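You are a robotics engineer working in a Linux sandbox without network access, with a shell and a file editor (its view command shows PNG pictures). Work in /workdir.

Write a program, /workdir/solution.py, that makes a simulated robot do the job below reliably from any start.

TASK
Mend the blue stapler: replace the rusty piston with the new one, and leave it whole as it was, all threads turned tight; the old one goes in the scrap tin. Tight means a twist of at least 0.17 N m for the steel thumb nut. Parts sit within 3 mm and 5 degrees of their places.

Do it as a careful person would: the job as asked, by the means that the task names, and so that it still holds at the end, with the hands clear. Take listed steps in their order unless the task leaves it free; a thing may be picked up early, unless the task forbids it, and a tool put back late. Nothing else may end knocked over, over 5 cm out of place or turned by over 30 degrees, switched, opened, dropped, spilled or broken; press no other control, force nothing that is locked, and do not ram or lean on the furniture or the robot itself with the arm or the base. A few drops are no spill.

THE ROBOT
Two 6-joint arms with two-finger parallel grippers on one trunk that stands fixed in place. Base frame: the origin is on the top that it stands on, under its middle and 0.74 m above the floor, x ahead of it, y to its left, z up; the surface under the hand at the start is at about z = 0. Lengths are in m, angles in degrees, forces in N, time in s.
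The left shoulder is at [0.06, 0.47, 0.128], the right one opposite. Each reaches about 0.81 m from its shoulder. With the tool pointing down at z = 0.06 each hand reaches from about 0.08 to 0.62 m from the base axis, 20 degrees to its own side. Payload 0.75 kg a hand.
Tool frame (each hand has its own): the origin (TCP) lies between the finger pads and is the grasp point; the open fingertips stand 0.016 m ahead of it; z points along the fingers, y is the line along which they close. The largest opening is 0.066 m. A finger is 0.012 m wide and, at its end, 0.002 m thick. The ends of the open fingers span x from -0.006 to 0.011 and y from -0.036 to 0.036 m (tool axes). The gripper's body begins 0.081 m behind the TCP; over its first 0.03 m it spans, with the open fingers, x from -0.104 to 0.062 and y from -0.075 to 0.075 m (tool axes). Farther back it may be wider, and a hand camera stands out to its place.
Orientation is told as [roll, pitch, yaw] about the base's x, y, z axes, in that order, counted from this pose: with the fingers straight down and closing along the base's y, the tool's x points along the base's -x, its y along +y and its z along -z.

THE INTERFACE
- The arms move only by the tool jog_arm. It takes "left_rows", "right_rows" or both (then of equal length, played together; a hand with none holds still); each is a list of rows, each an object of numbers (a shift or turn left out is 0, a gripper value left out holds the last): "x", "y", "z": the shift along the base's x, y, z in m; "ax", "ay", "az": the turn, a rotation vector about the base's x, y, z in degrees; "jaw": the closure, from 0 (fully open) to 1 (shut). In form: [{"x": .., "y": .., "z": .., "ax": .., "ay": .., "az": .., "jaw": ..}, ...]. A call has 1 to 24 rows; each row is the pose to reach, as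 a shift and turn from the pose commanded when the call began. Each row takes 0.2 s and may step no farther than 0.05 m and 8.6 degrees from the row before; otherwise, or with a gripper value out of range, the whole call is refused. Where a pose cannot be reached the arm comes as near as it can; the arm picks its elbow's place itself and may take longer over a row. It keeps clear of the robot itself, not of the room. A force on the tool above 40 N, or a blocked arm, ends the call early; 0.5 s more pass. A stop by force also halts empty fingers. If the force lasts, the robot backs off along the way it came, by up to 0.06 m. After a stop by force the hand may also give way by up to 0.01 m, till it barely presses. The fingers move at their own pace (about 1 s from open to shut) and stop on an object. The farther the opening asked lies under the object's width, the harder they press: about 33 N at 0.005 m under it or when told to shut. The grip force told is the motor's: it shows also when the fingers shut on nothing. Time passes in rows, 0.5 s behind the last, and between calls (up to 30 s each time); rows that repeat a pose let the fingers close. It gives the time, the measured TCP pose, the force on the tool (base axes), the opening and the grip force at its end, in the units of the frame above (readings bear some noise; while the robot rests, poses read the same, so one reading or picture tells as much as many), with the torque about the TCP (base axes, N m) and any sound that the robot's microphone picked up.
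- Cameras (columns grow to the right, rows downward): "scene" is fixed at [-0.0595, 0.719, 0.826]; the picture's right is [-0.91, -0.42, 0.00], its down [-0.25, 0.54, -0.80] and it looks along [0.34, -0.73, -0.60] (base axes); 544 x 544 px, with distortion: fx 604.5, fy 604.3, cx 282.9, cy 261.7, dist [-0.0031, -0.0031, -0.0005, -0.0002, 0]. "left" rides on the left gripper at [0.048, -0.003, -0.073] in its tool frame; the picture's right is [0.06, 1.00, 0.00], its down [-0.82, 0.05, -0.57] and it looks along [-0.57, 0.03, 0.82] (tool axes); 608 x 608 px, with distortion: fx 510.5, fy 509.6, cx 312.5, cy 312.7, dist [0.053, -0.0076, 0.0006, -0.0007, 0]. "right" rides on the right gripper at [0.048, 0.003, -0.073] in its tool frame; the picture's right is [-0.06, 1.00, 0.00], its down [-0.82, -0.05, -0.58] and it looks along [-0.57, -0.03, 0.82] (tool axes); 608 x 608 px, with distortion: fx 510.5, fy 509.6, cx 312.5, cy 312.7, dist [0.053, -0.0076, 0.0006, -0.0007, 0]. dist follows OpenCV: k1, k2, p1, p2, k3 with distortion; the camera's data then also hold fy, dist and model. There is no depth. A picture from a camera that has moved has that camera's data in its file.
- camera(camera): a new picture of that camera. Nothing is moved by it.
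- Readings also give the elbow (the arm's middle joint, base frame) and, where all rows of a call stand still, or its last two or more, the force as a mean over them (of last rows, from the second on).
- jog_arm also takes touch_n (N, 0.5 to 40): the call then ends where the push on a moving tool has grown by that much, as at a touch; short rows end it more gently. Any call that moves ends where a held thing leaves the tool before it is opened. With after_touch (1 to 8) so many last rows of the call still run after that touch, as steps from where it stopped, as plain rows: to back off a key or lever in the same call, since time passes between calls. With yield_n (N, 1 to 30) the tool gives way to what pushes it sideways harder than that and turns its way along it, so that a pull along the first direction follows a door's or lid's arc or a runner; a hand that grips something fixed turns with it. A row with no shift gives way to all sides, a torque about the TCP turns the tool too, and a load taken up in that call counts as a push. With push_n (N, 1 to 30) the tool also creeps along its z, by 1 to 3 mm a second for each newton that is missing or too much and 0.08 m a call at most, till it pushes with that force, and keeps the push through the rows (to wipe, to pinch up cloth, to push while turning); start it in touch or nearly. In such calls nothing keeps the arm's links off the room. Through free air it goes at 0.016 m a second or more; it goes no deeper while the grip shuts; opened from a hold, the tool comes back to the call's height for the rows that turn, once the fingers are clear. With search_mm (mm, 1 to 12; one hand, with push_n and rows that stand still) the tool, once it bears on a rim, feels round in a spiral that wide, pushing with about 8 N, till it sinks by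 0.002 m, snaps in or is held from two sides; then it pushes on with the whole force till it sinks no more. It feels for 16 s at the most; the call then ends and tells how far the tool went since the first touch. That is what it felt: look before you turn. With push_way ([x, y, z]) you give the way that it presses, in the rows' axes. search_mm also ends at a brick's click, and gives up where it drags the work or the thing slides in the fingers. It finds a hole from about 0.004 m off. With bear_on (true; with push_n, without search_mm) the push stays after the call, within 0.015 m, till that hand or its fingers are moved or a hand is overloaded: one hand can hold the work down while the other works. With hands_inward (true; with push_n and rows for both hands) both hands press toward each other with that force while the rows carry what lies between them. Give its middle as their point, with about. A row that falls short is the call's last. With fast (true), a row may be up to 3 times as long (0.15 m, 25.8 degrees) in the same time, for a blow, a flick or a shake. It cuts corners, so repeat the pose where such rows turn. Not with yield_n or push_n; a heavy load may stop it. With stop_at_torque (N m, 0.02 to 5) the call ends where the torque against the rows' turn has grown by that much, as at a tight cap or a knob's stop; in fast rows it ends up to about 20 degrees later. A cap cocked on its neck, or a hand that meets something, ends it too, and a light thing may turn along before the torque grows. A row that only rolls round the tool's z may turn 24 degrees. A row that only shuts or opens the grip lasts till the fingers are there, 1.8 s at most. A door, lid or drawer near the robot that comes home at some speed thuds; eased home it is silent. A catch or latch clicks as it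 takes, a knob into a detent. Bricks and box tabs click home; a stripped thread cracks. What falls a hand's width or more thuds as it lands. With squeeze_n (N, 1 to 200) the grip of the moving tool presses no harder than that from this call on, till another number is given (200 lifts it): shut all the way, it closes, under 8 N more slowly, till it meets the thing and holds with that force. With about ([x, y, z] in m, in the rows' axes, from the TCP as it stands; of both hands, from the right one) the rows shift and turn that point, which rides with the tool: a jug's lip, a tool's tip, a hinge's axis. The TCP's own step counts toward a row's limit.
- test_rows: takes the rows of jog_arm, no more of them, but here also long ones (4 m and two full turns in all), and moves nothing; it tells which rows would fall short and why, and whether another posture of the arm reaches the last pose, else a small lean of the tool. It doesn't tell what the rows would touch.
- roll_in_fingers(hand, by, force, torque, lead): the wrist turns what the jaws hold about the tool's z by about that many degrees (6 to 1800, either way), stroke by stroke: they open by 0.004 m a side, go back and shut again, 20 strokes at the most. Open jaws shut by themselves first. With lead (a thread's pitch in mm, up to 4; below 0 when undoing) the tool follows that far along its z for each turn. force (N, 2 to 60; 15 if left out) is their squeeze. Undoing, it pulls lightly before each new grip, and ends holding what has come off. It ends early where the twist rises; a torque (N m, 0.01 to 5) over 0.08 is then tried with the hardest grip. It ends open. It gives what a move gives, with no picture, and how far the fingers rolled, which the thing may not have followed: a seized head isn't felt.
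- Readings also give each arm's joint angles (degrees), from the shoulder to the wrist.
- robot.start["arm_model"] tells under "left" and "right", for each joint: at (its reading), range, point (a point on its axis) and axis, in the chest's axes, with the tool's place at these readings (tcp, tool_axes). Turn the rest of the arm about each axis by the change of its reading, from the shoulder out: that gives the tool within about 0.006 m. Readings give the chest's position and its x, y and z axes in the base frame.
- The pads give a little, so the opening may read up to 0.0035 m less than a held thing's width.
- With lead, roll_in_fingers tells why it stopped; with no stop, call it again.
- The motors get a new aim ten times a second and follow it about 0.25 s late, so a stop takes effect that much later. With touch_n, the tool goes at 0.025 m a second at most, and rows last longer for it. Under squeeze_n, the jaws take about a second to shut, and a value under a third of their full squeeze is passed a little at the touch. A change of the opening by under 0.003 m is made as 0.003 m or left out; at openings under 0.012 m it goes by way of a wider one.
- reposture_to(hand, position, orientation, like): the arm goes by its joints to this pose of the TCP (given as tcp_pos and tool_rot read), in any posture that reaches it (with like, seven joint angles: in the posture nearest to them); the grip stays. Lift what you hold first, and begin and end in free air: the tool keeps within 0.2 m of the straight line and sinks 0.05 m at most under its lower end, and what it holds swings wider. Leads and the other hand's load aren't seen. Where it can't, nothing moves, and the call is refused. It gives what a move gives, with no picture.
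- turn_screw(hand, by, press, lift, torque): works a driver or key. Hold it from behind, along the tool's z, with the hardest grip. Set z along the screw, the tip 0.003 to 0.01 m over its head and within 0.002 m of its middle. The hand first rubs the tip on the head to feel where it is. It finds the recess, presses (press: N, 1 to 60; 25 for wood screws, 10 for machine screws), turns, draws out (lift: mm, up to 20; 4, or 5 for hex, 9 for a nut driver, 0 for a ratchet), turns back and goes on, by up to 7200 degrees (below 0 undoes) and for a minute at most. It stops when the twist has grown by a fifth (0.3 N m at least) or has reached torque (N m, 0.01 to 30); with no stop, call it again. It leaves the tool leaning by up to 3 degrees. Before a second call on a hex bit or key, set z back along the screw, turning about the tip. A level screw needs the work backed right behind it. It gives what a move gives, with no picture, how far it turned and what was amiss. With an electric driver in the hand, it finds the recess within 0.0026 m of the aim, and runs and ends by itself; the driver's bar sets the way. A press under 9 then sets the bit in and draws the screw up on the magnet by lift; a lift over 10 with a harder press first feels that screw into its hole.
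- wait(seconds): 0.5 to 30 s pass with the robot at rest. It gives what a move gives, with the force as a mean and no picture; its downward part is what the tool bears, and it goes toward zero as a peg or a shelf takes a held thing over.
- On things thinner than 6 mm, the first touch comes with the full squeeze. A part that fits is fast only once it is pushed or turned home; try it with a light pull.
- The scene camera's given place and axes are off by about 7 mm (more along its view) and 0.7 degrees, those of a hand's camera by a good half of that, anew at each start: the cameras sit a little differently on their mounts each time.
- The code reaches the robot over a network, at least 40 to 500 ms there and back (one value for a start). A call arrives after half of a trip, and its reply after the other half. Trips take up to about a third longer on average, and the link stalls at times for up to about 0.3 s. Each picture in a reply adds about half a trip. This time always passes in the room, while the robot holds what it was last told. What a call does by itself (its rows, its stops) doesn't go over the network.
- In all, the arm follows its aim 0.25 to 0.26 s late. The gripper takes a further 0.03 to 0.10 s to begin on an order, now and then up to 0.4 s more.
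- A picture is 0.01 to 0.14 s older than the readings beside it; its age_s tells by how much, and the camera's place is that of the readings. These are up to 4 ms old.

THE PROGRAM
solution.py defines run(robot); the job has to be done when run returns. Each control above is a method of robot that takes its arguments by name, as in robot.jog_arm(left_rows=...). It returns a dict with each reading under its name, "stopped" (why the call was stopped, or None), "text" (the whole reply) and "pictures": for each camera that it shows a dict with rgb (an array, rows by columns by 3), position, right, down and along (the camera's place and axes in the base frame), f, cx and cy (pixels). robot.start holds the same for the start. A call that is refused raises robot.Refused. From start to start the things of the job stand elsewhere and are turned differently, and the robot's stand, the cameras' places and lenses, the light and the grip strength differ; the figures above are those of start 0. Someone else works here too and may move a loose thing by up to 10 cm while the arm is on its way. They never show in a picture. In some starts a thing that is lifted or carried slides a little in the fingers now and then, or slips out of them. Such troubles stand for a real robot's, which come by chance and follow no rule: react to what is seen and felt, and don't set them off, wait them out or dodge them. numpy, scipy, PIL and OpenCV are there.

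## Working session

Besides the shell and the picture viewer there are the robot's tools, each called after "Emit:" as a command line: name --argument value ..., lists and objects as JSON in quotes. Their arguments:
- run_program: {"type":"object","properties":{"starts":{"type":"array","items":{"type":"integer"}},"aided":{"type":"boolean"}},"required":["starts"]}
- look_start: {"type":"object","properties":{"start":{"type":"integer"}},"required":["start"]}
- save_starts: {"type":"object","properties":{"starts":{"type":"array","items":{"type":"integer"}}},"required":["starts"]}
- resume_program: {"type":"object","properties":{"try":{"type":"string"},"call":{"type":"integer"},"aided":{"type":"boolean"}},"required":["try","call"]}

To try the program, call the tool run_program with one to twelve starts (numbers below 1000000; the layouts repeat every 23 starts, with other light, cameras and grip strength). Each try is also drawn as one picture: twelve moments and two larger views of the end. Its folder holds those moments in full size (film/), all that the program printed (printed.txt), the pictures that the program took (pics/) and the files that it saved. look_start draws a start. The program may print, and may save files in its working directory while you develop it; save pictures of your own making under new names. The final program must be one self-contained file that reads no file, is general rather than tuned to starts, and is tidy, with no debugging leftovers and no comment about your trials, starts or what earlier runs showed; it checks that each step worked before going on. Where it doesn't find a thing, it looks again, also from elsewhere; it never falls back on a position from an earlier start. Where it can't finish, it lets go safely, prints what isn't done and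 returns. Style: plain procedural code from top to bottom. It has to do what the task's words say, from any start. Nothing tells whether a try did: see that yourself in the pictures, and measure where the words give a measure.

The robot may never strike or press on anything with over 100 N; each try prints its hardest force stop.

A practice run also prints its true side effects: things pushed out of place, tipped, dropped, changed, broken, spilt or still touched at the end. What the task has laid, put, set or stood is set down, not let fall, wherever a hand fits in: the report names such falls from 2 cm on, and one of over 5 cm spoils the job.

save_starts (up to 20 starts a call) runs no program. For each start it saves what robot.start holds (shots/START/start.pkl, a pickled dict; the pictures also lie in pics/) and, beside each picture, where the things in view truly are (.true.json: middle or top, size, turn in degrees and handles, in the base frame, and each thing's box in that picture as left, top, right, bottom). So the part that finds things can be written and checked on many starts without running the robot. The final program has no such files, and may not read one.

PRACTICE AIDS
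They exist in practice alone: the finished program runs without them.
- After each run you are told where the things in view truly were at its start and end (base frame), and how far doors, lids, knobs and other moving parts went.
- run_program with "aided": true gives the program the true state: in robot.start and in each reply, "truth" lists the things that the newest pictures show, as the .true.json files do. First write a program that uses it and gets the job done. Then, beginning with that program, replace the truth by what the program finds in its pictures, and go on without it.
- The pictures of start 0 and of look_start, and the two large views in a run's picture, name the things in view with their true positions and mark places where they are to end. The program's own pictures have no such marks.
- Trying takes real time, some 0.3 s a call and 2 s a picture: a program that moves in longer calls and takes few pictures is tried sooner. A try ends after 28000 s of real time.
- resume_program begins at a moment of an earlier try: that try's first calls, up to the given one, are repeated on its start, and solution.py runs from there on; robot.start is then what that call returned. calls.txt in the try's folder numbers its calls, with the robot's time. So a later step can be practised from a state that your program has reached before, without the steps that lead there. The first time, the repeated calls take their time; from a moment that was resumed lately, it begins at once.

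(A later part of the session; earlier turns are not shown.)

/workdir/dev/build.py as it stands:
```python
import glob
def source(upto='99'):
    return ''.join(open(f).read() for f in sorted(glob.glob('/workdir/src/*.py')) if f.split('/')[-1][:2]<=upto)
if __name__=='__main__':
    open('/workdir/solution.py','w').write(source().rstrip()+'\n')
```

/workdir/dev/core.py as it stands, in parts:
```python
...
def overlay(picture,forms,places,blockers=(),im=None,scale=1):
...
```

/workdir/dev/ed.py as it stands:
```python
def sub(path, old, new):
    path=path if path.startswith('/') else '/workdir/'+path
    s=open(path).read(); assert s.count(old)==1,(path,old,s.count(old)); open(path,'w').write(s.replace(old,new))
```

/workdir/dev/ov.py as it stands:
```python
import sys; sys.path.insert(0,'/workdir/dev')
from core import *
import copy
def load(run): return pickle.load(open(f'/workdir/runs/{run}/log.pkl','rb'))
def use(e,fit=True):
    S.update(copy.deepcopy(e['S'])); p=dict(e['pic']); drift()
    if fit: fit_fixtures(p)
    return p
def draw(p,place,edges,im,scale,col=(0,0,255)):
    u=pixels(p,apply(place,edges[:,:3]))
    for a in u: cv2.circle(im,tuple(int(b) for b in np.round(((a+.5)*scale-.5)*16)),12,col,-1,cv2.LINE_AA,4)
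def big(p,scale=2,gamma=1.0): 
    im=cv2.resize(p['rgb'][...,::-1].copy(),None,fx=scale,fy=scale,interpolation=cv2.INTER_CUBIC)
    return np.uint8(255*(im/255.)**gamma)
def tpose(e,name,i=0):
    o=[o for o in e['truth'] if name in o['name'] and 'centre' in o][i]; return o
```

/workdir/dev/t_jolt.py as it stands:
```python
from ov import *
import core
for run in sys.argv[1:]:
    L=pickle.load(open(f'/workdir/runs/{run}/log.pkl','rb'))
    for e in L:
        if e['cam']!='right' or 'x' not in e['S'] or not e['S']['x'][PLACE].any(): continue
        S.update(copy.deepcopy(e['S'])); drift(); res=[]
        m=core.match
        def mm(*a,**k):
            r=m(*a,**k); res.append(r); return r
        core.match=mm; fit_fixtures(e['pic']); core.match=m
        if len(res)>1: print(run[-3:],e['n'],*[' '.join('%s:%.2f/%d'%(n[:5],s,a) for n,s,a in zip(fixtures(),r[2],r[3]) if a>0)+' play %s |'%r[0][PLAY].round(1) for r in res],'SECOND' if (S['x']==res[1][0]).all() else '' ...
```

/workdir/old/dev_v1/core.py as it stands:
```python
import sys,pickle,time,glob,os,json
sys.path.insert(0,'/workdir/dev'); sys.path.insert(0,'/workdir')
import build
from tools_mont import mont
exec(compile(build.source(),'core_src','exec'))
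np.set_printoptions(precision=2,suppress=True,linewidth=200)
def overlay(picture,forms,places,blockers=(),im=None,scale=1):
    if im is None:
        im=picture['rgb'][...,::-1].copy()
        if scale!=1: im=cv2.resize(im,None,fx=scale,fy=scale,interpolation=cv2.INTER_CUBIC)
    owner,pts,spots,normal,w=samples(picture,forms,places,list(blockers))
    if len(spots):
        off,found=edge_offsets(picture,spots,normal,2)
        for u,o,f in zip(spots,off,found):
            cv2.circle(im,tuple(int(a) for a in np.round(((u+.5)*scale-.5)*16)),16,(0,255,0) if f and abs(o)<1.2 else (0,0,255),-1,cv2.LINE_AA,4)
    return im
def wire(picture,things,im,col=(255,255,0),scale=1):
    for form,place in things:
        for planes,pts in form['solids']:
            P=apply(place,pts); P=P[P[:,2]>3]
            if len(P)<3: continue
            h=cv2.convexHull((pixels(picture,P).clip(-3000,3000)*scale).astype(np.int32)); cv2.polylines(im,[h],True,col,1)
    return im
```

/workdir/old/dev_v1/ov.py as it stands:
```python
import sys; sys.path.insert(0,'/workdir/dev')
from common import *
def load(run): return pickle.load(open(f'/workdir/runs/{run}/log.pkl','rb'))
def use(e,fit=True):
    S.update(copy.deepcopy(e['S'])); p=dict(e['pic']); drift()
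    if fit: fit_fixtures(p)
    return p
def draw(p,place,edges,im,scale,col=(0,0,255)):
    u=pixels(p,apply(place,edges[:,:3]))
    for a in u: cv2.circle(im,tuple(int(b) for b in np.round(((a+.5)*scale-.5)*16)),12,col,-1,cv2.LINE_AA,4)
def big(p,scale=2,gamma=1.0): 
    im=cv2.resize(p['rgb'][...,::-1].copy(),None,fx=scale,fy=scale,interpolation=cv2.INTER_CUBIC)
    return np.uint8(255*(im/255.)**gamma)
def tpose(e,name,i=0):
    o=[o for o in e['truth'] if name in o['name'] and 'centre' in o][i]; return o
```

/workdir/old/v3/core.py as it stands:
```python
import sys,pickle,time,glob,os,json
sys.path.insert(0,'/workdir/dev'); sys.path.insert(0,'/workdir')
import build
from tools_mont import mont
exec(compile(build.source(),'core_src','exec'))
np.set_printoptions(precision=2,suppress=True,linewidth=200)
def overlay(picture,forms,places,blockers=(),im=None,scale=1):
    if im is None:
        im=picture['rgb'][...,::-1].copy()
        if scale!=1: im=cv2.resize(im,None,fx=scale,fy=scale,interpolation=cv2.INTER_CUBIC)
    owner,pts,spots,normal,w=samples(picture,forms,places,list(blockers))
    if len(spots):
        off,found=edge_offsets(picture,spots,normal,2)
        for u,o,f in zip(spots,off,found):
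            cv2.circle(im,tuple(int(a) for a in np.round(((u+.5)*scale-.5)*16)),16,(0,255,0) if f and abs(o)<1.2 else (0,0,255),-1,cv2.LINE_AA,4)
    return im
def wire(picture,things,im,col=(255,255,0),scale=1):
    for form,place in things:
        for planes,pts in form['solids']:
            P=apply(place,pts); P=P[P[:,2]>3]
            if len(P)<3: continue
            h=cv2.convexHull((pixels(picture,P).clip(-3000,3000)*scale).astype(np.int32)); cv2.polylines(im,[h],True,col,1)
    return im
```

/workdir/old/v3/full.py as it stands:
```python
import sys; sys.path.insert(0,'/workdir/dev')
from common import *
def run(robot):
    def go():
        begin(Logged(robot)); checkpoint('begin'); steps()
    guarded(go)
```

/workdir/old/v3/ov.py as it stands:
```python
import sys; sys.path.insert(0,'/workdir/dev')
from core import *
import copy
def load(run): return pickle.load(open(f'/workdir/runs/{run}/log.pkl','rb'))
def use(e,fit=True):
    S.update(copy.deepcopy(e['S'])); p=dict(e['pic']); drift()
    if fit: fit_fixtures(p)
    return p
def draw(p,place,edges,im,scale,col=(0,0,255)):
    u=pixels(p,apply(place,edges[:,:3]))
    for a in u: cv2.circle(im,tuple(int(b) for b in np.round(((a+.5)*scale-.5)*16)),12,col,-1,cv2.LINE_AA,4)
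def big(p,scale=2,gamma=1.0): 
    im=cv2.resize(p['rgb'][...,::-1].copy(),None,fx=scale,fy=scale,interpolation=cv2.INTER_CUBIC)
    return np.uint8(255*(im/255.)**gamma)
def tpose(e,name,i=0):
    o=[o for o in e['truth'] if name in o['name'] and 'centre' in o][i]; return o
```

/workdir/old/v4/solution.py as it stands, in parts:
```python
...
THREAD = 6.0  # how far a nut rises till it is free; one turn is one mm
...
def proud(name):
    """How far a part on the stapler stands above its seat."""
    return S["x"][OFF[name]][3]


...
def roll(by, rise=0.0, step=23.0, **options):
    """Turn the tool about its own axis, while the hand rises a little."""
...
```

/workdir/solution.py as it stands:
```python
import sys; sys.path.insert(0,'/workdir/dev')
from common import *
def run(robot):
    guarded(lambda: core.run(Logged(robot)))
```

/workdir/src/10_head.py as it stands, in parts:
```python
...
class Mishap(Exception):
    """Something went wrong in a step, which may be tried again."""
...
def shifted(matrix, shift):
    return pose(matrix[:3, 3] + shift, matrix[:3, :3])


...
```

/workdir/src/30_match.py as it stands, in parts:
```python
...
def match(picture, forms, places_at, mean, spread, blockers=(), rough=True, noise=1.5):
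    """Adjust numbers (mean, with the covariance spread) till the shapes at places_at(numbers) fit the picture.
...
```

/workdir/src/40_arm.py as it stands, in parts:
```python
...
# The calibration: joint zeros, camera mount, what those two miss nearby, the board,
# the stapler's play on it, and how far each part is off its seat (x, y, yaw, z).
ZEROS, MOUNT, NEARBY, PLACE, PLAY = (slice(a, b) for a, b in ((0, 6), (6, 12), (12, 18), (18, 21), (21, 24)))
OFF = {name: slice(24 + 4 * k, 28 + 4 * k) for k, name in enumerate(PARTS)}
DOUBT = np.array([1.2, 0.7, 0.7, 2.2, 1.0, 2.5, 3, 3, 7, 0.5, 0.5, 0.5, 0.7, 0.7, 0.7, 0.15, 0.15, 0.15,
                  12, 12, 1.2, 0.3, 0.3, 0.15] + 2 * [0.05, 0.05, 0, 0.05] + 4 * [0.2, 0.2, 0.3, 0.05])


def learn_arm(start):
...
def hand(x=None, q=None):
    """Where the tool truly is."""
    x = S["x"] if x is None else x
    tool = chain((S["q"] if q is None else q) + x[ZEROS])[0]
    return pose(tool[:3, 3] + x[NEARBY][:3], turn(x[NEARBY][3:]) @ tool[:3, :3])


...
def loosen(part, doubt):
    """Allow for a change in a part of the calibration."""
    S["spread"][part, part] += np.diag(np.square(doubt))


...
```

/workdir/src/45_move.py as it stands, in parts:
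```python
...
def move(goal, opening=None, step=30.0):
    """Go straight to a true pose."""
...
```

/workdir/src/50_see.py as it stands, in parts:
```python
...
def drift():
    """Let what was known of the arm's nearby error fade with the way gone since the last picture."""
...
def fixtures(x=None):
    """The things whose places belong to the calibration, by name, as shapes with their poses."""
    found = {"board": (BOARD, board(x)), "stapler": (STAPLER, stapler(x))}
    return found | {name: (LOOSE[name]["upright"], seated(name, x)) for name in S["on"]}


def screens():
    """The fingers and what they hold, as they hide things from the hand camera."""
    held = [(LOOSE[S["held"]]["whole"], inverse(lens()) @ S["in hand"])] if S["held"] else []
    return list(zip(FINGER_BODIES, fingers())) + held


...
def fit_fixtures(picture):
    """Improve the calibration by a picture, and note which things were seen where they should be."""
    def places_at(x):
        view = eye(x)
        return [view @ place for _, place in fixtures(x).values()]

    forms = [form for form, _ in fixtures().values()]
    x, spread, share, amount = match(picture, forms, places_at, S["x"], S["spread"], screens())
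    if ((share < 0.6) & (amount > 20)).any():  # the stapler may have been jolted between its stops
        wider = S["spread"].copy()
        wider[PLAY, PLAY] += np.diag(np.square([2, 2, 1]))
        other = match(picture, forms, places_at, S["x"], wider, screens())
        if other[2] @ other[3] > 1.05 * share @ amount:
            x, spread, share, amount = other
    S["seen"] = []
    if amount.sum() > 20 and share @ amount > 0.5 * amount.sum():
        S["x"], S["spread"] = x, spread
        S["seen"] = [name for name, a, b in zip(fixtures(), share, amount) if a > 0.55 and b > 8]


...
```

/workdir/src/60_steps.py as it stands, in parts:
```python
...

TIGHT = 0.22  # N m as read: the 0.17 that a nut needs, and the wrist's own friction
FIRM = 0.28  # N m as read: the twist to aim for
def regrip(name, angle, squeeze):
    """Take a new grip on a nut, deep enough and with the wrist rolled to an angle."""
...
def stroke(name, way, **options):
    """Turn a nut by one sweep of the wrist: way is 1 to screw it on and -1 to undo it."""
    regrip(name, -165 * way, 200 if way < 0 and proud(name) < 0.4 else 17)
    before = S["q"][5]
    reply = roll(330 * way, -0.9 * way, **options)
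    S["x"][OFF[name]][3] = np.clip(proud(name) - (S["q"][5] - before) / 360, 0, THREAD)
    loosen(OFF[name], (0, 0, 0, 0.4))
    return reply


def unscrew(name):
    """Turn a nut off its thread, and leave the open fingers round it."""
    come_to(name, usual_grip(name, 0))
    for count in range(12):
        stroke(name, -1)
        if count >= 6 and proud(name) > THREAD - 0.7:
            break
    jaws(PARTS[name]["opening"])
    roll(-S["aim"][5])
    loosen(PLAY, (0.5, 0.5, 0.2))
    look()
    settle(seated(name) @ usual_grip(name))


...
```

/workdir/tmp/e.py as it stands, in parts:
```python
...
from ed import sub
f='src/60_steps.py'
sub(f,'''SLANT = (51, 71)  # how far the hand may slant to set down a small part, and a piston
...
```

```bash
cd /workdir/dev; python3 - <<'E'
from ed import sub
sub('src/50_see.py','''    if ((share < 0.6) & (amount > 20)).any():  # the stapler may have been jolted between its stops
        wider = S["spread"].copy()
        wider[PLAY, PLAY] += np.diag(np.square([2, 2, 1]))
        other = match(picture, forms, places_at, S["x"], wider, screens())
''','''    if ((share < 0.6) & (amount > 20)).any():  # the stapler or a part on it may have been jolted
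        other = match(picture, forms, places_at, S["x"], S["spread"] + np.diag(JOLT ** 2), screens())
''')
sub('src/40_arm.py','''4 * [0.2, 0.2, 0.3, 0.05])
''','''4 * [0.2, 0.2, 0.3, 0.05])
JOLT = np.r_[np.zeros(PLAY.start), 1.5, 1.5, 0.5, 2 * [0.5, 0.5, 0, 0.8], 4 * [0.6, 0.6, 1, 0.5]]  # what a knock may change
''')
E
sed -i 's/play %s |.%r\[0\]\[PLAY\].round(1)/play %s cov %s nut %s |'"'"'%(r[0][PLAY].round(1),r[0][OFF["cover"]].round(1),r[0][OFF["far nut"]].round(1))/' t_jolt.py; timeout 500 python3 t_jolt.py 037_start201 037_start210 037_start203 | sed 's/board:[0-9./]* //g; s/play[^|]*| st/| st/' | cut -c1-220
```

```text
201 118 stapl:0.65/49 cover:0.44/63 far n:0.94/62 | stapl:0.71/49 cover:0.89/64 far n:0.94/62 play [-0.2 -0.1 -0. ] cov [-0.5  0.4 -0.7 -0.3] nut [-0.   0.1 -0.   1.1] | SECOND
201 133 stapl:0.50/49 cover:0.83/65 far n:0.94/62 | stapl:0.80/49 cover:0.98/66 far n:0.94/62 play [-0.4 -0.   0. ] cov [-0.3  0.9 -0.7  0.1] nut [-0.1 -0.1 -0.   2.8] | SECOND
201 139 stapl:0.45/50 cover:0.91/65 far n:0.90/62 | stapl:0.70/51 cover:1.00/65 far n:0.90/62 play [-0.3  0.  -0. ] cov [-0.3  0.9 -0.7  0.3] nut [-0.  -0.1 -0.   4. ] | SECOND
201 145 stapl:0.55/50 cover:0.94/67 far n:0.97/62 | stapl:0.60/49 cover:0.94/67 far n:0.97/62 play [-0.8 -0.5 -0.6] cov [ 0.1  1.1 -0.1  0.3] nut [ 0.   0.3 -0.   5.2] | 
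201 185 stapl:0.60/36 cover:1.00/100 | stapl:0.89/36 cover:1.00/100 play [-0.3  0.2 -0. ] cov [-0.4  0.6 -0.8 -0.1] nut [ 0.   0.  -0.   5.8] | SECOND
201 271 stapl:0.44/38 | stapl:0.86/37 play [-0.   1.7 -0.1] cov [ 0.   0.2 -0.2  0. ] nut [ 0.   0.  -0.   5.9] | SECOND
201 403 stapl:0.95/43 cover:0.24/58 far n:0.15/52 | stapl:0.93/43 cover:0.29/57 far n:0.17/52 play [-0.4 -0.6  0.2] cov [-0.5 -0.4  0.1  0.2] nut [ 0.   0.1 -0.   5.5] | 
201 414 stapl:0.91/46 cover:0.29/68 far n:0.94/62 | stapl:0.98/46 cover:0.95/65 far n:0.94/62 play [ 0.9 -1.4  0.2] cov [ 0.3 -0.1 -0.6  0.1] nut [-0.1  0.1 -0.   5. ] | SECOND
201 420 stapl:0.89/45 cover:0.83/68 far n:0.45/62 | stapl:0.89/46 cover:0.90/61 far n:0.84/62 play [-0.  -1.6  0.2] cov [-0.1 -0.3  0.2  0.1] nut [-0.7 -0.1  0.   4.3] | SECOND
201 464 stapl:0.87/45 cover:0.58/64 far n:0.73/62 | stapl:0.96/45 cover:1.00/59 far n:0.74/62 play [ 0.1 -2.3  0.1] cov [-0.2 -0.5  0.4  0.2] nut [-0.2  0.8  0.   2.1] | SECOND
201 491 cover:0.91/54 far n:0.37/48 play [ 0.2 -0.9 -0. ] cov [-0.3  0.1  0.2  0.1] nut [-0.1  0.1  0.   2.2] | cover:1.00/54 far n:1.00/46 play [-0.1  1.1  0.1] cov [ 0.1  0.1 -0.1  0.2] nut [-0.3  0.3  0.   0.8] | SECO
201 503 stapl:1.00/3 cover:0.93/41 far n:0.20/57 | stapl:1.00/4 cover:0.98/41 far n:0.97/57 play [ 0.4 -0.2  0.1] cov [ 0.1 -0.1  0.   0.2] nut [-0.4  0.3  0.   1. ] | SECOND
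201 514 stapl:1.00/3 cover:0.98/43 far n:0.22/57 | stapl:1.00/4 cover:0.98/42 far n:0.96/56 play [-0.1 -0.2  0.1] cov [ 0.1 -0.1  0.   0. ] nut [-0.4  0.2  0.   0.8] | SECOND
201 526 stapl:1.00/2 cover:0.98/42 far n:0.22/57 | stapl:1.00/2 cover:0.98/42 far n:0.97/57 play [-0.2 -0.2  0.1] cov [ 0.1 -0.2 -0.   0.1] nut [-0.4  0.2  0.   0.8] | SECOND
201 535 cover:0.98/53 far n:0.25/53 play [ 0.2 -0.2  0.1] cov [-0.3  0.1  0.2  0.1] nut [-0.1  0.   0.   1.6] | cover:0.91/53 far n:0.98/53 play [0.2 0.5 0.1] cov [ 0.3 -0.  -0.3  0.1] nut [-0.5  0.2  0.   0.8] | SECOND
201 538 cover:0.98/49 far n:0.30/54 play [ 0.2 -0.2  0.2] cov [-0.3  0.1  0.2  0.1] nut [-0.1  0.1  0.   1.5] | cover:0.96/49 far n:0.98/54 play [0.  0.5 0.2] cov [ 0.3 -0.  -0.5 -0.1] nut [-0.5  0.2  0.   0.7] | SECOND
201 541 stapl:1.00/1 cover:0.33/39 far n:0.97/57 | stapl:1.00/1 cover:1.00/39 far n:0.96/57 play [0.2 0.4 0.2] cov [ 0.  -0.2 -0.1  0.1] nut [-0.3  0.2  0.   0.9] | SECOND
201 546 stapl:0.78/50 cover:0.58/64 far n:0.92/62 | stapl:0.96/48 cover:0.97/60 far n:0.94/62 play [-0.3  0.3 -0.3] cov [ 0.7 -0.1  0.3  0.2] nut [-0.1  0.6  0.   0.5] | SECOND
201 564 stapl:0.76/50 cover:0.31/63 far n:0.94/62 | stapl:0.79/50 cover:0.95/63 far n:0.94/62 play [-0.1  0.4  0.7] cov [-1.4 -0.2 -0.5  0.5] nut [-0.2  0.2  0.   3. ] | SECOND
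201 571 stapl:0.75/50 cover:0.27/66 far n:0.92/62 | stapl:0.87/50 cover:0.95/64 far n:0.90/62 play [-1.   0.2 -0.1] cov [-0.6  0.2  0.2  0.4] nut [0.  0.3 0.  3.8] | SECOND
201 577 stapl:0.79/50 cover:0.31/66 far n:0.94/62 | stapl:0.91/50 cover:0.97/64 far n:0.95/62 play [-0.9 -0.   0. ] cov [-0.6  0.2  0.2  0.2] nut [0.1 0.4 0.  4.6] | SECOND
201 584 stapl:0.77/50 cover:0.33/63 far n:0.90/62 | stapl:0.91/50 cover:0.98/62 far n:0.90/62 play [-1.7  0.1  0.1] cov [-0.8  0.4  0.1  0.2] nut [-0.   0.4  0.   5.4] | SECOND
210 129 stapl:0.53/53 cover:0.84/61 far n:0.94/61 | stapl:0.84/53 cover:0.92/62 far n:0.92/61 play [-0.6 -1.   0. ] cov [-0.6  0.6 -0.2 -0. ] nut [-0.1  0.3  0.   3.1] | SECOND
210 136 stapl:0.55/53 cover:0.89/63 far n:0.90/61 | stapl:0.84/53 cover:1.00/62 far n:0.90/61 play [-0.6 -1.  -0. ] cov [-0.5  0.7 -0.2  0.1] nut [-0.1  0.3 -0.   4.2] | SECOND
210 142 stapl:0.50/53 cover:0.86/63 far n:0.94/61 | stapl:0.84/54 cover:0.97/62 far n:0.94/61 play [-0.7 -1.1  0. ] cov [-0.5  0.8 -0.2  0.1] nut [-0.   0.4  0.   5. ] | SECOND
210 148 stapl:0.59/54 cover:0.88/63 far n:0.94/61 | stapl:0.58/54 cover:1.00/62 far n:0.94/61 play [-1.4 -0.7 -0.9] cov [0.3 0.4 0.6 0.3] nut [0.2 0.  0.  6.4] | 
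210 177 stapl:0.42/21 cover:1.00/90 | stapl:0.72/21 cover:0.99/90 play [-1.1 -0.1 -0.7] cov [-0.  -0.1  0.5  0.1] nut [-0.  0.  0.  6.] | 
210 180 stapl:0.40/34 cover:0.96/100 | stapl:0.83/34 cover:1.00/100 play [-0.5  0.   0. ] cov [-0.6  0.3 -0.3 -0.2] nut [-0.  0.  0.  6.] | SECOND
210 428 stapl:0.91/46 cover:0.24/66 far n:0.98/62 | stapl:0.89/47 cover:0.95/65 far n:0.97/61 play [-0.4 -1.   0.4] cov [ 0.3 -0.5  0.3 -0.2] nut [-0.4  0.3  0.   0.4] | SECOND
210 436 stapl:0.67/3 cover:0.53/38 far n:0.95/60 | stapl:1.00/3 cover:1.00/39 far n:0.94/60 play [-0.5 -0.7  0.8] cov [-0.1 -0.8 -0.2 -0. ] nut [-0.5  0.1  0.   0.1] | SECOND
210 447 stapl:1.00/3 cover:0.41/54 far n:1.00/52 | stapl:1.00/4 cover:0.98/54 far n:1.00/52 play [-0.2 -0.8  1. ] cov [-0.2 -0.8 -0.5  0. ] nut [-0.4  0.1  0.  -0.1] | SECOND
210 535 stapl:0.69/29 cover:0.74/47 far n:0.32/40 near :1.00/61 | stapl:0.97/29 cover:0.96/48 far n:1.00/40 near :1.00/61 play [-1.  -0.7  0.2] cov [ 0.2 -0.9  0.5  0.3] nut [-0.5  0.2 -0.   0.3] | SECOND
210 547 stapl:0.69/29 cover:0.72/50 far n:0.30/39 near :1.00/61 | stapl:0.93/29 cover:1.00/50 far n:1.00/39 near :1.00/61 play [-1.  -0.6  0.3] cov [ 0.  -0.9  0.3  0.2] nut [-0.6  0.2 -0.   0.2] | SECOND
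203 121 stapl:0.76/56 cover:0.24/56 far n:0.93/56 | stapl:0.71/56 cover:0.89/55 far n:0.93/57 play [-0.4 -1.1  0.2] cov [-0.9  0.4 -0.1 -0.2] nut [ 0.2  0.2 -0.   1.5] | SECOND
203 127 stapl:0.81/56 cover:0.35/56 far n:0.95/56 | stapl:0.79/56 cover:0.91/56 far n:0.95/56 play [-0.5 -1.2  0.1] cov [-0.8  0.4  0.  -0.3] nut [ 0.2  0.2 -0.   2.3] | SECOND
203 133 stapl:0.84/56 cover:0.40/57 far n:0.92/57 | stapl:0.82/56 cover:0.89/55 far n:0.93/57 play [-0.5 -1.2  0.1] cov [-0.8  0.4 -0.  -0.4] nut [ 0.2  0.2 -0.   3.3] | SECOND
203 139 stapl:0.79/56 cover:0.26/56 far n:0.87/58 | stapl:0.79/56 cover:0.91/53 far n:0.87/58 play [-0.4 -1.2  0.2] cov [-0.8  0.6 -0.1 -0.3] nut [ 0.2  0.3 -0.   4.1] | SECOND
203 146 stapl:0.79/55 cover:0.31/57 far n:0.87/55 | stapl:0.79/55 cover:0.89/56 far n:0.87/55 play [-0.5 -1.2  0.2] cov [-0.8  0.5 -0.1 -0.3] nut [ 0.2  0.2 -0.   5.2] | SECOND
203 153 stapl:0.79/55 cover:0.40/60 far n:0.87/55 | stapl:0.81/55 cover:0.87/59 far n:0.87/55 play [-0.6 -1.3  0.1] cov [-0.8  0.5 -0.1 -0.3] nut [ 0.2  0.2 -0.   6.2] | SECOND
203 184 stapl:0.35/39 cover:0.96/117 | stapl:0.89/40 cover:0.96/117 play [-0.2 -0.8  0.1] cov [-0.9  0.7 -0.  -0.1] nut [-0.   0.  -0.   5.8] | SECOND
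203 264 stapl:0.55/46 | stapl:0.77/46 play [ 0.1  1.3 -0.2] cov [ 0.   0.2 -0.   0. ] nut [-0.   0.  -0.   5.8] | SECOND
```

```bash
cd /workdir/dev; cat > t_v.py <<'E'
from ov import *
L=pickle.load(open('/workdir/runs/037_start201/log.pkl','rb')); ims=[]
for e in L:
    if e['n'] in (396,403,414):
        S.update(copy.deepcopy(e['S'])); drift(); fit_fixtures(e['pic'])
        f=fixtures(); im=overlay(e['pic'],[a for a,_ in f.values()],[eye()@b for _,b in f.values()],screens())
        ims.append(im[130:560,90:530])
        print(e['n'],[(o['name'][-8:],np.round(1000*np.array(o['centre']),1).tolist(),o.get('tilt')) for o in e['truth'] if 'centre' in o and ('nut' in o['name'] or 'cover' in o['name'] or 'clamped' in o['name'])])
cv2.imwrite('/workdir/tmp/a.png',np.hstack(ims))
E
python3 t_v.py
```

```text
396 [('ad cover', [370.0, -30.0, 169.0], 0), ('humb nut', [370.0, 4.0, 194.0], 0), ('humb nut', [251.0, -147.0, 19.0], 0), (' stapler', [370.0, -99.0, 103.0], 0)]
403 [('ad cover', [362.0, -31.0, 171.0], 2), ('humb nut', [361.0, 3.0, 196.0], 2), ('humb nut', [251.0, -147.0, 19.0], 0), (' stapler', [366.0, -100.0, 105.0], 2)]
414 [('ad cover', [371.0, -32.0, 169.0], 0), ('humb nut', [371.0, 3.0, 193.0], 0), ('humb nut', [251.0, -148.0, 19.0], 0), (' stapler', [370.0, -100.0, 103.0], 0)]
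```

```bash
cd /workdir/dev; python3 - <<'E'
from ed import sub
sub('src/60_steps.py','''    loosen(OFF[name], (0, 0, 0, 0.4))
    return reply
''','''    loosen(OFF[name], (0, 0, 0, 0.4))
    if S["width"] < PARTS[name]["width"] - 6:
        move(shifted(hand(), 18 * UP), step=6)
        raise Mishap(f"the fingers slipped off the {name}")
    return reply
''')
sub('src/40_arm.py','''JOLT = np.r_[np.zeros(PLAY.start), 1.5, 1.5, 0.5, 2 * [0.5, 0.5, 0, 0.8], 4 * [0.6, 0.6, 1, 0.5]]  # what a knock may change
''','''JOLT = np.r_[np.zeros(PLAY.start), 1.5, 1.5, 0.5, 2 * [0.5, 0.5, 0, 0.8], 4 * [0.6, 0.6, 1, 0.5]]
''')
sub('src/40_arm.py','''# the stapler's play on it, and how far each part is off its seat (x, y, yaw, z).
''','''# the stapler's play on it, and how far each part is off its seat (x, y, yaw, z).
# DOUBT is how uncertain each of these is at first, JOLT how much a knock may change it.
''')
E
cd ../runs; grep -B3 -A3 "left the tool" 037_start206/trace.txt | grep -v " fit " | cut -c1-170 | head -48;  grep -B3 -A2 "left the tool" 037_start200/trace.txt 037_start208/trace.txt -h | grep -v " fit " | cut -c1-170
```

```text
      T humb nut [320   4 209] y75.0 t0; humb nut [ 201 -150   19] y89.0 t0;
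#169 t327   < lift far nut  foot [  0.3  34.1 202.1] tilt [-0.1 -0. ] yaw -28.1 w 24.0 F [-3.1, -6.1, -3.1]
#169 t327   > park far nut
   ! 170 jog_arm 330.3 ['stopped in row 2 (right hand): the held thing left the tool; the commanded pose is now the measured one']
#170 t330   Mishap: the far nut slipped out of the fingers.
#170 t330   > let_go 
   ! 171 reposture_to 331.3 ['stopped (right hand): the held thing left the tool; the commanded pose is now the measured one']
#172 t333   < let_go   tips [ -0.3  33.9 218.8] lean [3.4 6.5] w 24.0 F [-3.5, -6.0, -3.0]
#172 t333   > set_in_order far nut
--
#189 t355    settled in 1 err [-0.9  0.2  0.9] give [ 0.  -1.3 -0.3  0.   0.  -0. ]
#190 t357    shut far nut 17  tips [ -0.   32.9 192.6] lean [2.3 4. ] w 24.0 F [-3.8, -6.6, 0.3]
   ! 191 jog_arm 361.4 ['stopped in row 13 (right hand): the held thing left the tool; the commanded pose is now the measured one']
#191 t361    roll -330 q6 -118.5 lead 0.00 twist -0.01 tips [ 15.   27.8 193.9] lean [3.7 4.1] w 0.0 F [2.0, 2.5, 1.1]
#199 t374    settled in 3 err [-0.2 -0.   0.4] give [-0.  -1.5 -0.4  0.1  0.1 -0. ]
--
#310 t567   < come_to old piston   tips [ -0.1   1.3 160.6] lean [-0.2  2.4] w 23.2 F [4.0, 7.3, 1.9]
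#310 t567   > lift old piston
#311 t569    shut old piston 200  tips [  0.1   1.1 161.8] lean [-0.   2.5] w 10.4 F [-3.3, -4.0, 0.3]
   ! 312 jog_arm 572.0 ['stopped in row 9 (right hand): the held thing left the tool; the commanded pose is now the measured one']
#312 t572   Mishap: the old piston slipped out of the fingers.
#312 t572   > let_go 
#314 t574   < let_go   tips [  0.1  -0.1 216.8] lean [0.3 3. ] w 24.0 F [-1.8, -3.0, -1.7]
--
      T ad cover [201 -13  35] y-90.0 t1;
#430 t762   < lift cover  foot [-120.6   14.9   22.9] tilt [0.4 0.6] yaw 1.1 w 51.6 F [-0.3, 1.0, -5.2]
#430 t762   > put_in cover
   ! 431 jog_arm 765.0 ['stopped in row 5 (right hand): the held thing left the tool; the commanded pose is now the measured one']
#431 t765   Mishap: the cover slipped out of the fingers.
#431 t765   > let_go 
#433 t768   < let_go   tips [-118.9   17.6  145.4] lean [-0.4 -2. ] w 24.0 F [0.1, -0.8, -0.1]
#232 t388   < come_to old piston   tips [  0.7   1.9 160.8] lean [0.  3.4] w 23.5 F [3.8, 7.2, 2.5]
#232 t388   > lift old piston
#233 t390    shut old piston 200  tips [  0.7   2.  161.2] lean [0.1 3.4] w 10.6 F [-2.6, -4.0, 0.4]
   ! 234 jog_arm 393.2 ['stopped in row 9 (right hand): the held thing left the tool; the commanded pose is now the measured one']
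#234 t393   Mishap: the old piston slipped out of the fingers.
#234 t393   > let_go 
--
#89 t176   < unscrew near nut  tips [  0.7 -32.4 193.3] lean [0.1 0.2] w 33.8 F [-0.7, 0.1, 0.3]
#89 t176   > lift near nut
#90 t178    shut near nut 20  tips [  0.9 -32.6 193.2] lean [0.1 0.2] w 24.2 F [1.6, 2.1, 3.4]
   ! 91 jog_arm 179.9 ['stopped in row 4 (right hand): the held thing left the tool; the commanded pose is now the measured one']
#91 t180   Mishap: the near nut slipped out of the fingers.
#91 t180   > let_go 
```

```bash
cd /workdir/runs; awk '/^#170 /{p=1} /^#215 /{p=0} p' 037_start206/trace.txt | cut -c1-170 | head -50; python3 - <<'E'
import pickle,numpy as np
for e in pickle.load(open('/workdir/runs/037_start206/log.pkl','rb')):
    if 170<=e['n']<=204: print(e['n'],[(o['name'][-5:],np.round(1000*np.array(o['centre']),1).tolist(),o.get('tilt')) for o in e['truth'] if 'centre' in o and ('nut' in o['name'] or 'cover' in o['name']) and o['centre'][2]>0.1])
for c in pickle.load(open('/workdir/runs/037_start206/calls.pkl','rb')):
    if 188<=c['n']<=193: print(c['n'],c['name'],{k:v for k,v in c['kw'].items() if k!='right_rows'},c['r'].get('right_tcp_pos'),c['r'].get('right_joint angles'),c['r'].get('right_width'),c['r'].get('sound'),c['r'].get('stopped'))
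E
```

```text
#170 t330   Mishap: the far nut slipped out of the fingers.
#170 t330   > let_go 
   ! 171 reposture_to 331.3 ['stopped (right hand): the held thing left the tool; the commanded pose is now the measured one']
#172 t333   < let_go   tips [ -0.3  33.9 218.8] lean [3.4 6.5] w 24.0 F [-3.5, -6.0, -3.0]
#172 t333   > set_in_order far nut
#176 t337    fit board:1.00/50 cover:0.98/43 farn:1.00/51 OK play [-0.7 -0.7 -0.6] proud 0.0 0.0 0.0 6.3
#176 t337    in_seat far nut True tips [  0.3  35.6 226.3] lean [3.9 7.3] w 65.6 F [3.1, 5.3, 2.6]
#176 t337   < set_in_order far nut  tips [  0.3  35.6 226.3] lean [3.9 7.3] w 65.6 F [3.1, 5.3, 2.6]
#176 t337   > unscrew far nut
#176 t337    > come_to far nut 
#179 t341     fit board:1.00/37 stapl:1.00/1 cover:1.00/48 farn:1.00/56 OK play [-0.8 -0.8 -0.5] proud 0.0 0.0 0.0 6.2
#182 t345     fit board:1.00/35 stapl:1.00/3 cover:1.00/42 farn:1.00/60 OK play [-0.7 -0.7 -0.4] proud 0.0 0.0 0.0 6.1
#185 t349     settled in 3 err [-0.   0.2  1.4] give [ 0.1 -1.7 -0.1 -0.  -0.1 -0. ]
#185 t349    < come_to far nut   tips [  0.4  34.4 193. ] lean [2.3 4.4] w 35.6 F [2.5, 6.4, 0.4]
#188 t353    fit board:0.96/113 stapl:0.70/52 cover:0.96/68 farn:0.89/61 OK play [-0.5 -0.8 -0.3] proud 0.0 0.0 0.0 6.3
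#189 t355    settled in 1 err [-0.9  0.2  0.9] give [ 0.  -1.3 -0.3  0.   0.  -0. ]
#190 t357    shut far nut 17  tips [ -0.   32.9 192.6] lean [2.3 4. ] w 24.0 F [-3.8, -6.6, 0.3]
   ! 191 jog_arm 361.4 ['stopped in row 13 (right hand): the held thing left the tool; the commanded pose is now the measured one']
#191 t361    roll -330 q6 -118.5 lead 0.00 twist -0.01 tips [ 15.   27.8 193.9] lean [3.7 4.1] w 0.0 F [2.0, 2.5, 1.1]
#196 t369    fit board:0.92/108 stapl:0.92/48 cover:0.83/64 farn:0.84/62 OK play [ 0.9  0.2 -0.4] proud 0.0 0.0 0.0 5.4
#199 t374    settled in 3 err [-0.2 -0.   0.4] give [-0.  -1.5 -0.4  0.1  0.1 -0. ]
#200 t376    shut far nut 17  tips [  0.6  34.1 192.4] lean [2.6 5.1] w 24.0 F [0.8, 0.5, 1.5]
#201 t380    roll -330 q6 -165.2 lead -0.12 twist 0.01 tips [  0.5  34.5 193.4] lean [2.6 5.1] w 24.0 F [0.3, 1.3, 0.2]
#205 t386    fit board:0.96/107 stapl:0.89/52 cover:0.93/65 farn:0.81/61 OK play [ 0.9  0.2 -0.5] proud 0.0 0.0 0.0 6.1
#207 t390    settled in 2 err [-0.4  0.6 -2. ] give [-0.1 -1.5 -0.4  0.1  0.1 -0. ]
#208 t392    shut far nut 17  tips [  0.5  34.  188.3] lean [2.2 4.2] w 24.0 F [-4.1, -6.7, -1.5]
#209 t396    roll -330 q6 -164.5 lead -0.57 twist -0.07 tips [  0.7  34.6 190.1] lean [2.3 4.4] w 24.0 F [2.9, 4.4, 2.3]
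#213 t402    fit board:0.95/106 stapl:0.88/52 cover:0.85/64 farn:0.90/61 OK play [ 0.9  0.  -0.4] proud 0.0 0.0 0.0 6.1
#213 t402    settled in 0 err [ 0.  -0.1 -1. ] give [-0.1 -1.5 -0.4  0.1  0.1 -0. ]
#214 t405    shut far nut 17  tips [  0.4  34.1 192.2] lean [2.4 4.4] w 24.0 F [-4.4, -5.8, -0.2]
176 [('cover', [319.0, -30.0, 169.0], 0), ('b nut', [320.0, 4.0, 194.0], 0)]
179 [('cover', [319.0, -30.0, 169.0], 0), ('b nut', [320.0, 4.0, 194.0], 0)]
182 [('cover', [319.0, -30.0, 169.0], 0), ('b nut', [320.0, 4.0, 194.0], 0)]
188 [('cover', [319.0, -30.0, 169.0], 0), ('b nut', [320.0, 4.0, 194.0], 0)]
196 [('cover', [322.0, -29.0, 169.0], 0), ('b nut', [322.0, 6.0, 193.0], 0)]
188 camera {'camera': 'right'} None None None None None
189 jog_arm {} [0.3183, 0.0032, 0.2118] [61.6, 37.9, 0.0, 36.1, -0.5, 100.4, 164.8] 0.0356 None None
190 jog_arm {'squeeze_n': 17} [0.3189, 0.002, 0.2117] [61.4, 38.0, 0.0, 36.0, -0.4, 100.7, 164.8] 0.024 None None
191 jog_arm {} [0.3335, -0.0032, 0.2131] [60.2, 38.2, 0.0, 35.5, -1.7, 100.4, -118.5] 0.0 None stopped in row 13 (right hand): the held thing left the tool; the commanded pose is now the measured one
192 jog_arm {} [0.3339, -0.0033, 0.2131] [60.2, 38.2, 0.0, 35.5, -1.7, 100.3, -118.5] 0.034 None None
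193 reposture_to {'hand': 'right', 'position': [0.3334999926477549, -0.0032000128688414405, 0.21309999186045617], 'orientation': [-4.500005705951815, 4.200003104776038, 178.0999997629845], 'like': [60.17128684880096, 38.42689489774178, 0.0, 34.9896604150902, -1.660757781000632, 100.61403978945029, -118.54828898956889]} [0.3334, -0.0035, 0.2097] [60.2, 38.5, 0.0, 35.4, -1.7, 100.6, -118.5] 0.034 None None
```

```bash
cd /workdir/dev; python3 - <<'E'
from ed import sub
sub('src/60_steps.py','''    for count in range(12):
        stroke(name, -1)
        if count >= 6 and proud(name) > THREAD - 0.7:
            break
''','''    turns = THREAD + 0.1 - proud(name)
    for count in range(1, 13):
        stroke(name, -1)
        if count * SWEEP / 360 > turns and proud(name) > THREAD - 0.7:
            break
''')
sub('src/60_steps.py','regrip(name, -165 * way,','regrip(name, -SWEEP / 2 * way,')
sub('src/60_steps.py','roll(330 * way, -0.9 * way, **options)','roll(SWEEP * way, -0.9 * way, **options)')
sub('src/60_steps.py','TIGHT = 0.22','SWEEP = 330  # how far the wrist rolls with one grip\nTIGHT = 0.22')
E
cd ..; python3 dev/build.py; awk 'length>120{print NR": "$0}' solution.py; python3 -c "import solution; print(len(solution.JOLT),len(solution.DOUBT))"; mkdir -p old/v6; cp solution.py old/v6/; cp -r src old/v6/; sed -n '/the nuts$/,/the job$/p' solution.py
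```

```text
48 48
# ---------------------------------------------------------------- the nuts

SWEEP = 330  # how far the wrist rolls with one grip
TIGHT = 0.22  # N m as read: the 0.17 that a nut needs, and the wrist's own friction
FIRM = 0.28  # N m as read: the twist to aim for


def regrip(name, angle, squeeze):
    """Take a new grip on a nut, deep enough and with the wrist rolled to an angle."""
    if S["width"] < 30:
        jaws(PARTS[name]["opening"])
    restate()
    roll(angle - S["aim"][5])
    loosen(PLAY, (0.5, 0.5, 0.2))
    look()
    q = readings_for(seated(name) @ usual_grip(name, 0))[0]
    goal = hand(q=np.r_[q[:5], S["q"][5]])
    for attempt in range(3):
        if attempt:
            jaws(PARTS[name]["opening"])
        settle(goal, 1.4, 2)
        shut(name, squeeze)
        if tips(hand())[2] < tips(goal)[2] + 3.5:
            break


def stroke(name, way, **options):
    """Turn a nut by one sweep of the wrist: way is 1 to screw it on and -1 to undo it."""
    regrip(name, -SWEEP / 2 * way, 200 if way < 0 and proud(name) < 0.4 else 17)
    before = S["q"][5]
    reply = roll(SWEEP * way, -0.9 * way, **options)
    S["x"][OFF[name]][3] = np.clip(proud(name) - (S["q"][5] - before) / 360, 0, THREAD)
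    loosen(OFF[name], (0, 0, 0, 0.4))
    if S["width"] < PARTS[name]["width"] - 6:
        move(shifted(hand(), 18 * UP), step=6)
        raise Mishap(f"the fingers slipped off the {name}")
    return reply


def unscrew(name):
    """Turn a nut off its thread, and leave the open fingers round it."""
    come_to(name, usual_grip(name, 0))
    turns = THREAD + 0.1 - proud(name)
    for count in range(1, 13):
        stroke(name, -1)
        if count * SWEEP / 360 > turns and proud(name) > THREAD - 0.7:
            break
    jaws(PARTS[name]["opening"])
    roll(-S["aim"][5])
    loosen(PLAY, (0.5, 0.5, 0.2))
    look()
    settle(seated(name) @ usual_grip(name))


def tighten(name):
    """Turn a nut on with the hardest grip till two small steps in a row take a firm twist; tells if it is tight."""
    borne = 0
    for _ in range(4):
        regrip(name, -20, 200)
        twist = 0
        for _ in range(6):
            roll(3)
            borne, twist = max(borne, min(twist, S["twist"])), S["twist"]
            if borne > FIRM:
                break
        jaws(PARTS[name]["opening"])
        if borne > FIRM:
            break
    return borne > TIGHT


def screw_on(name):
    """Turn a nut down and tight. One that stays high is taken off again."""
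    come_to(name, usual_grip(name, 0))
    for _ in range(12):
        if stroke(name, 1, step=14, stop_at_torque=0.15)["stopped"] and proud(name) < 1:
            break
    tight = tighten(name)
    move(eased(shifted(hand(), 25 * UP)), step=10)
    roll(-S["aim"][5])
    look()
    if proud(name) > 1.5:
        take_off(name)
    if name not in S["on"] or not tight:
        raise Mishap(f"the {name} did not come down tight")


# ---------------------------------------------------------------- the job
```

```bash
cd /workdir; cp dev/full.py solution.py; cat solution.py
```

```text
import sys; sys.path.insert(0,'/workdir/dev')
from common import *
def run(robot):
    guarded(lambda: core.run(Logged(robot)))
```

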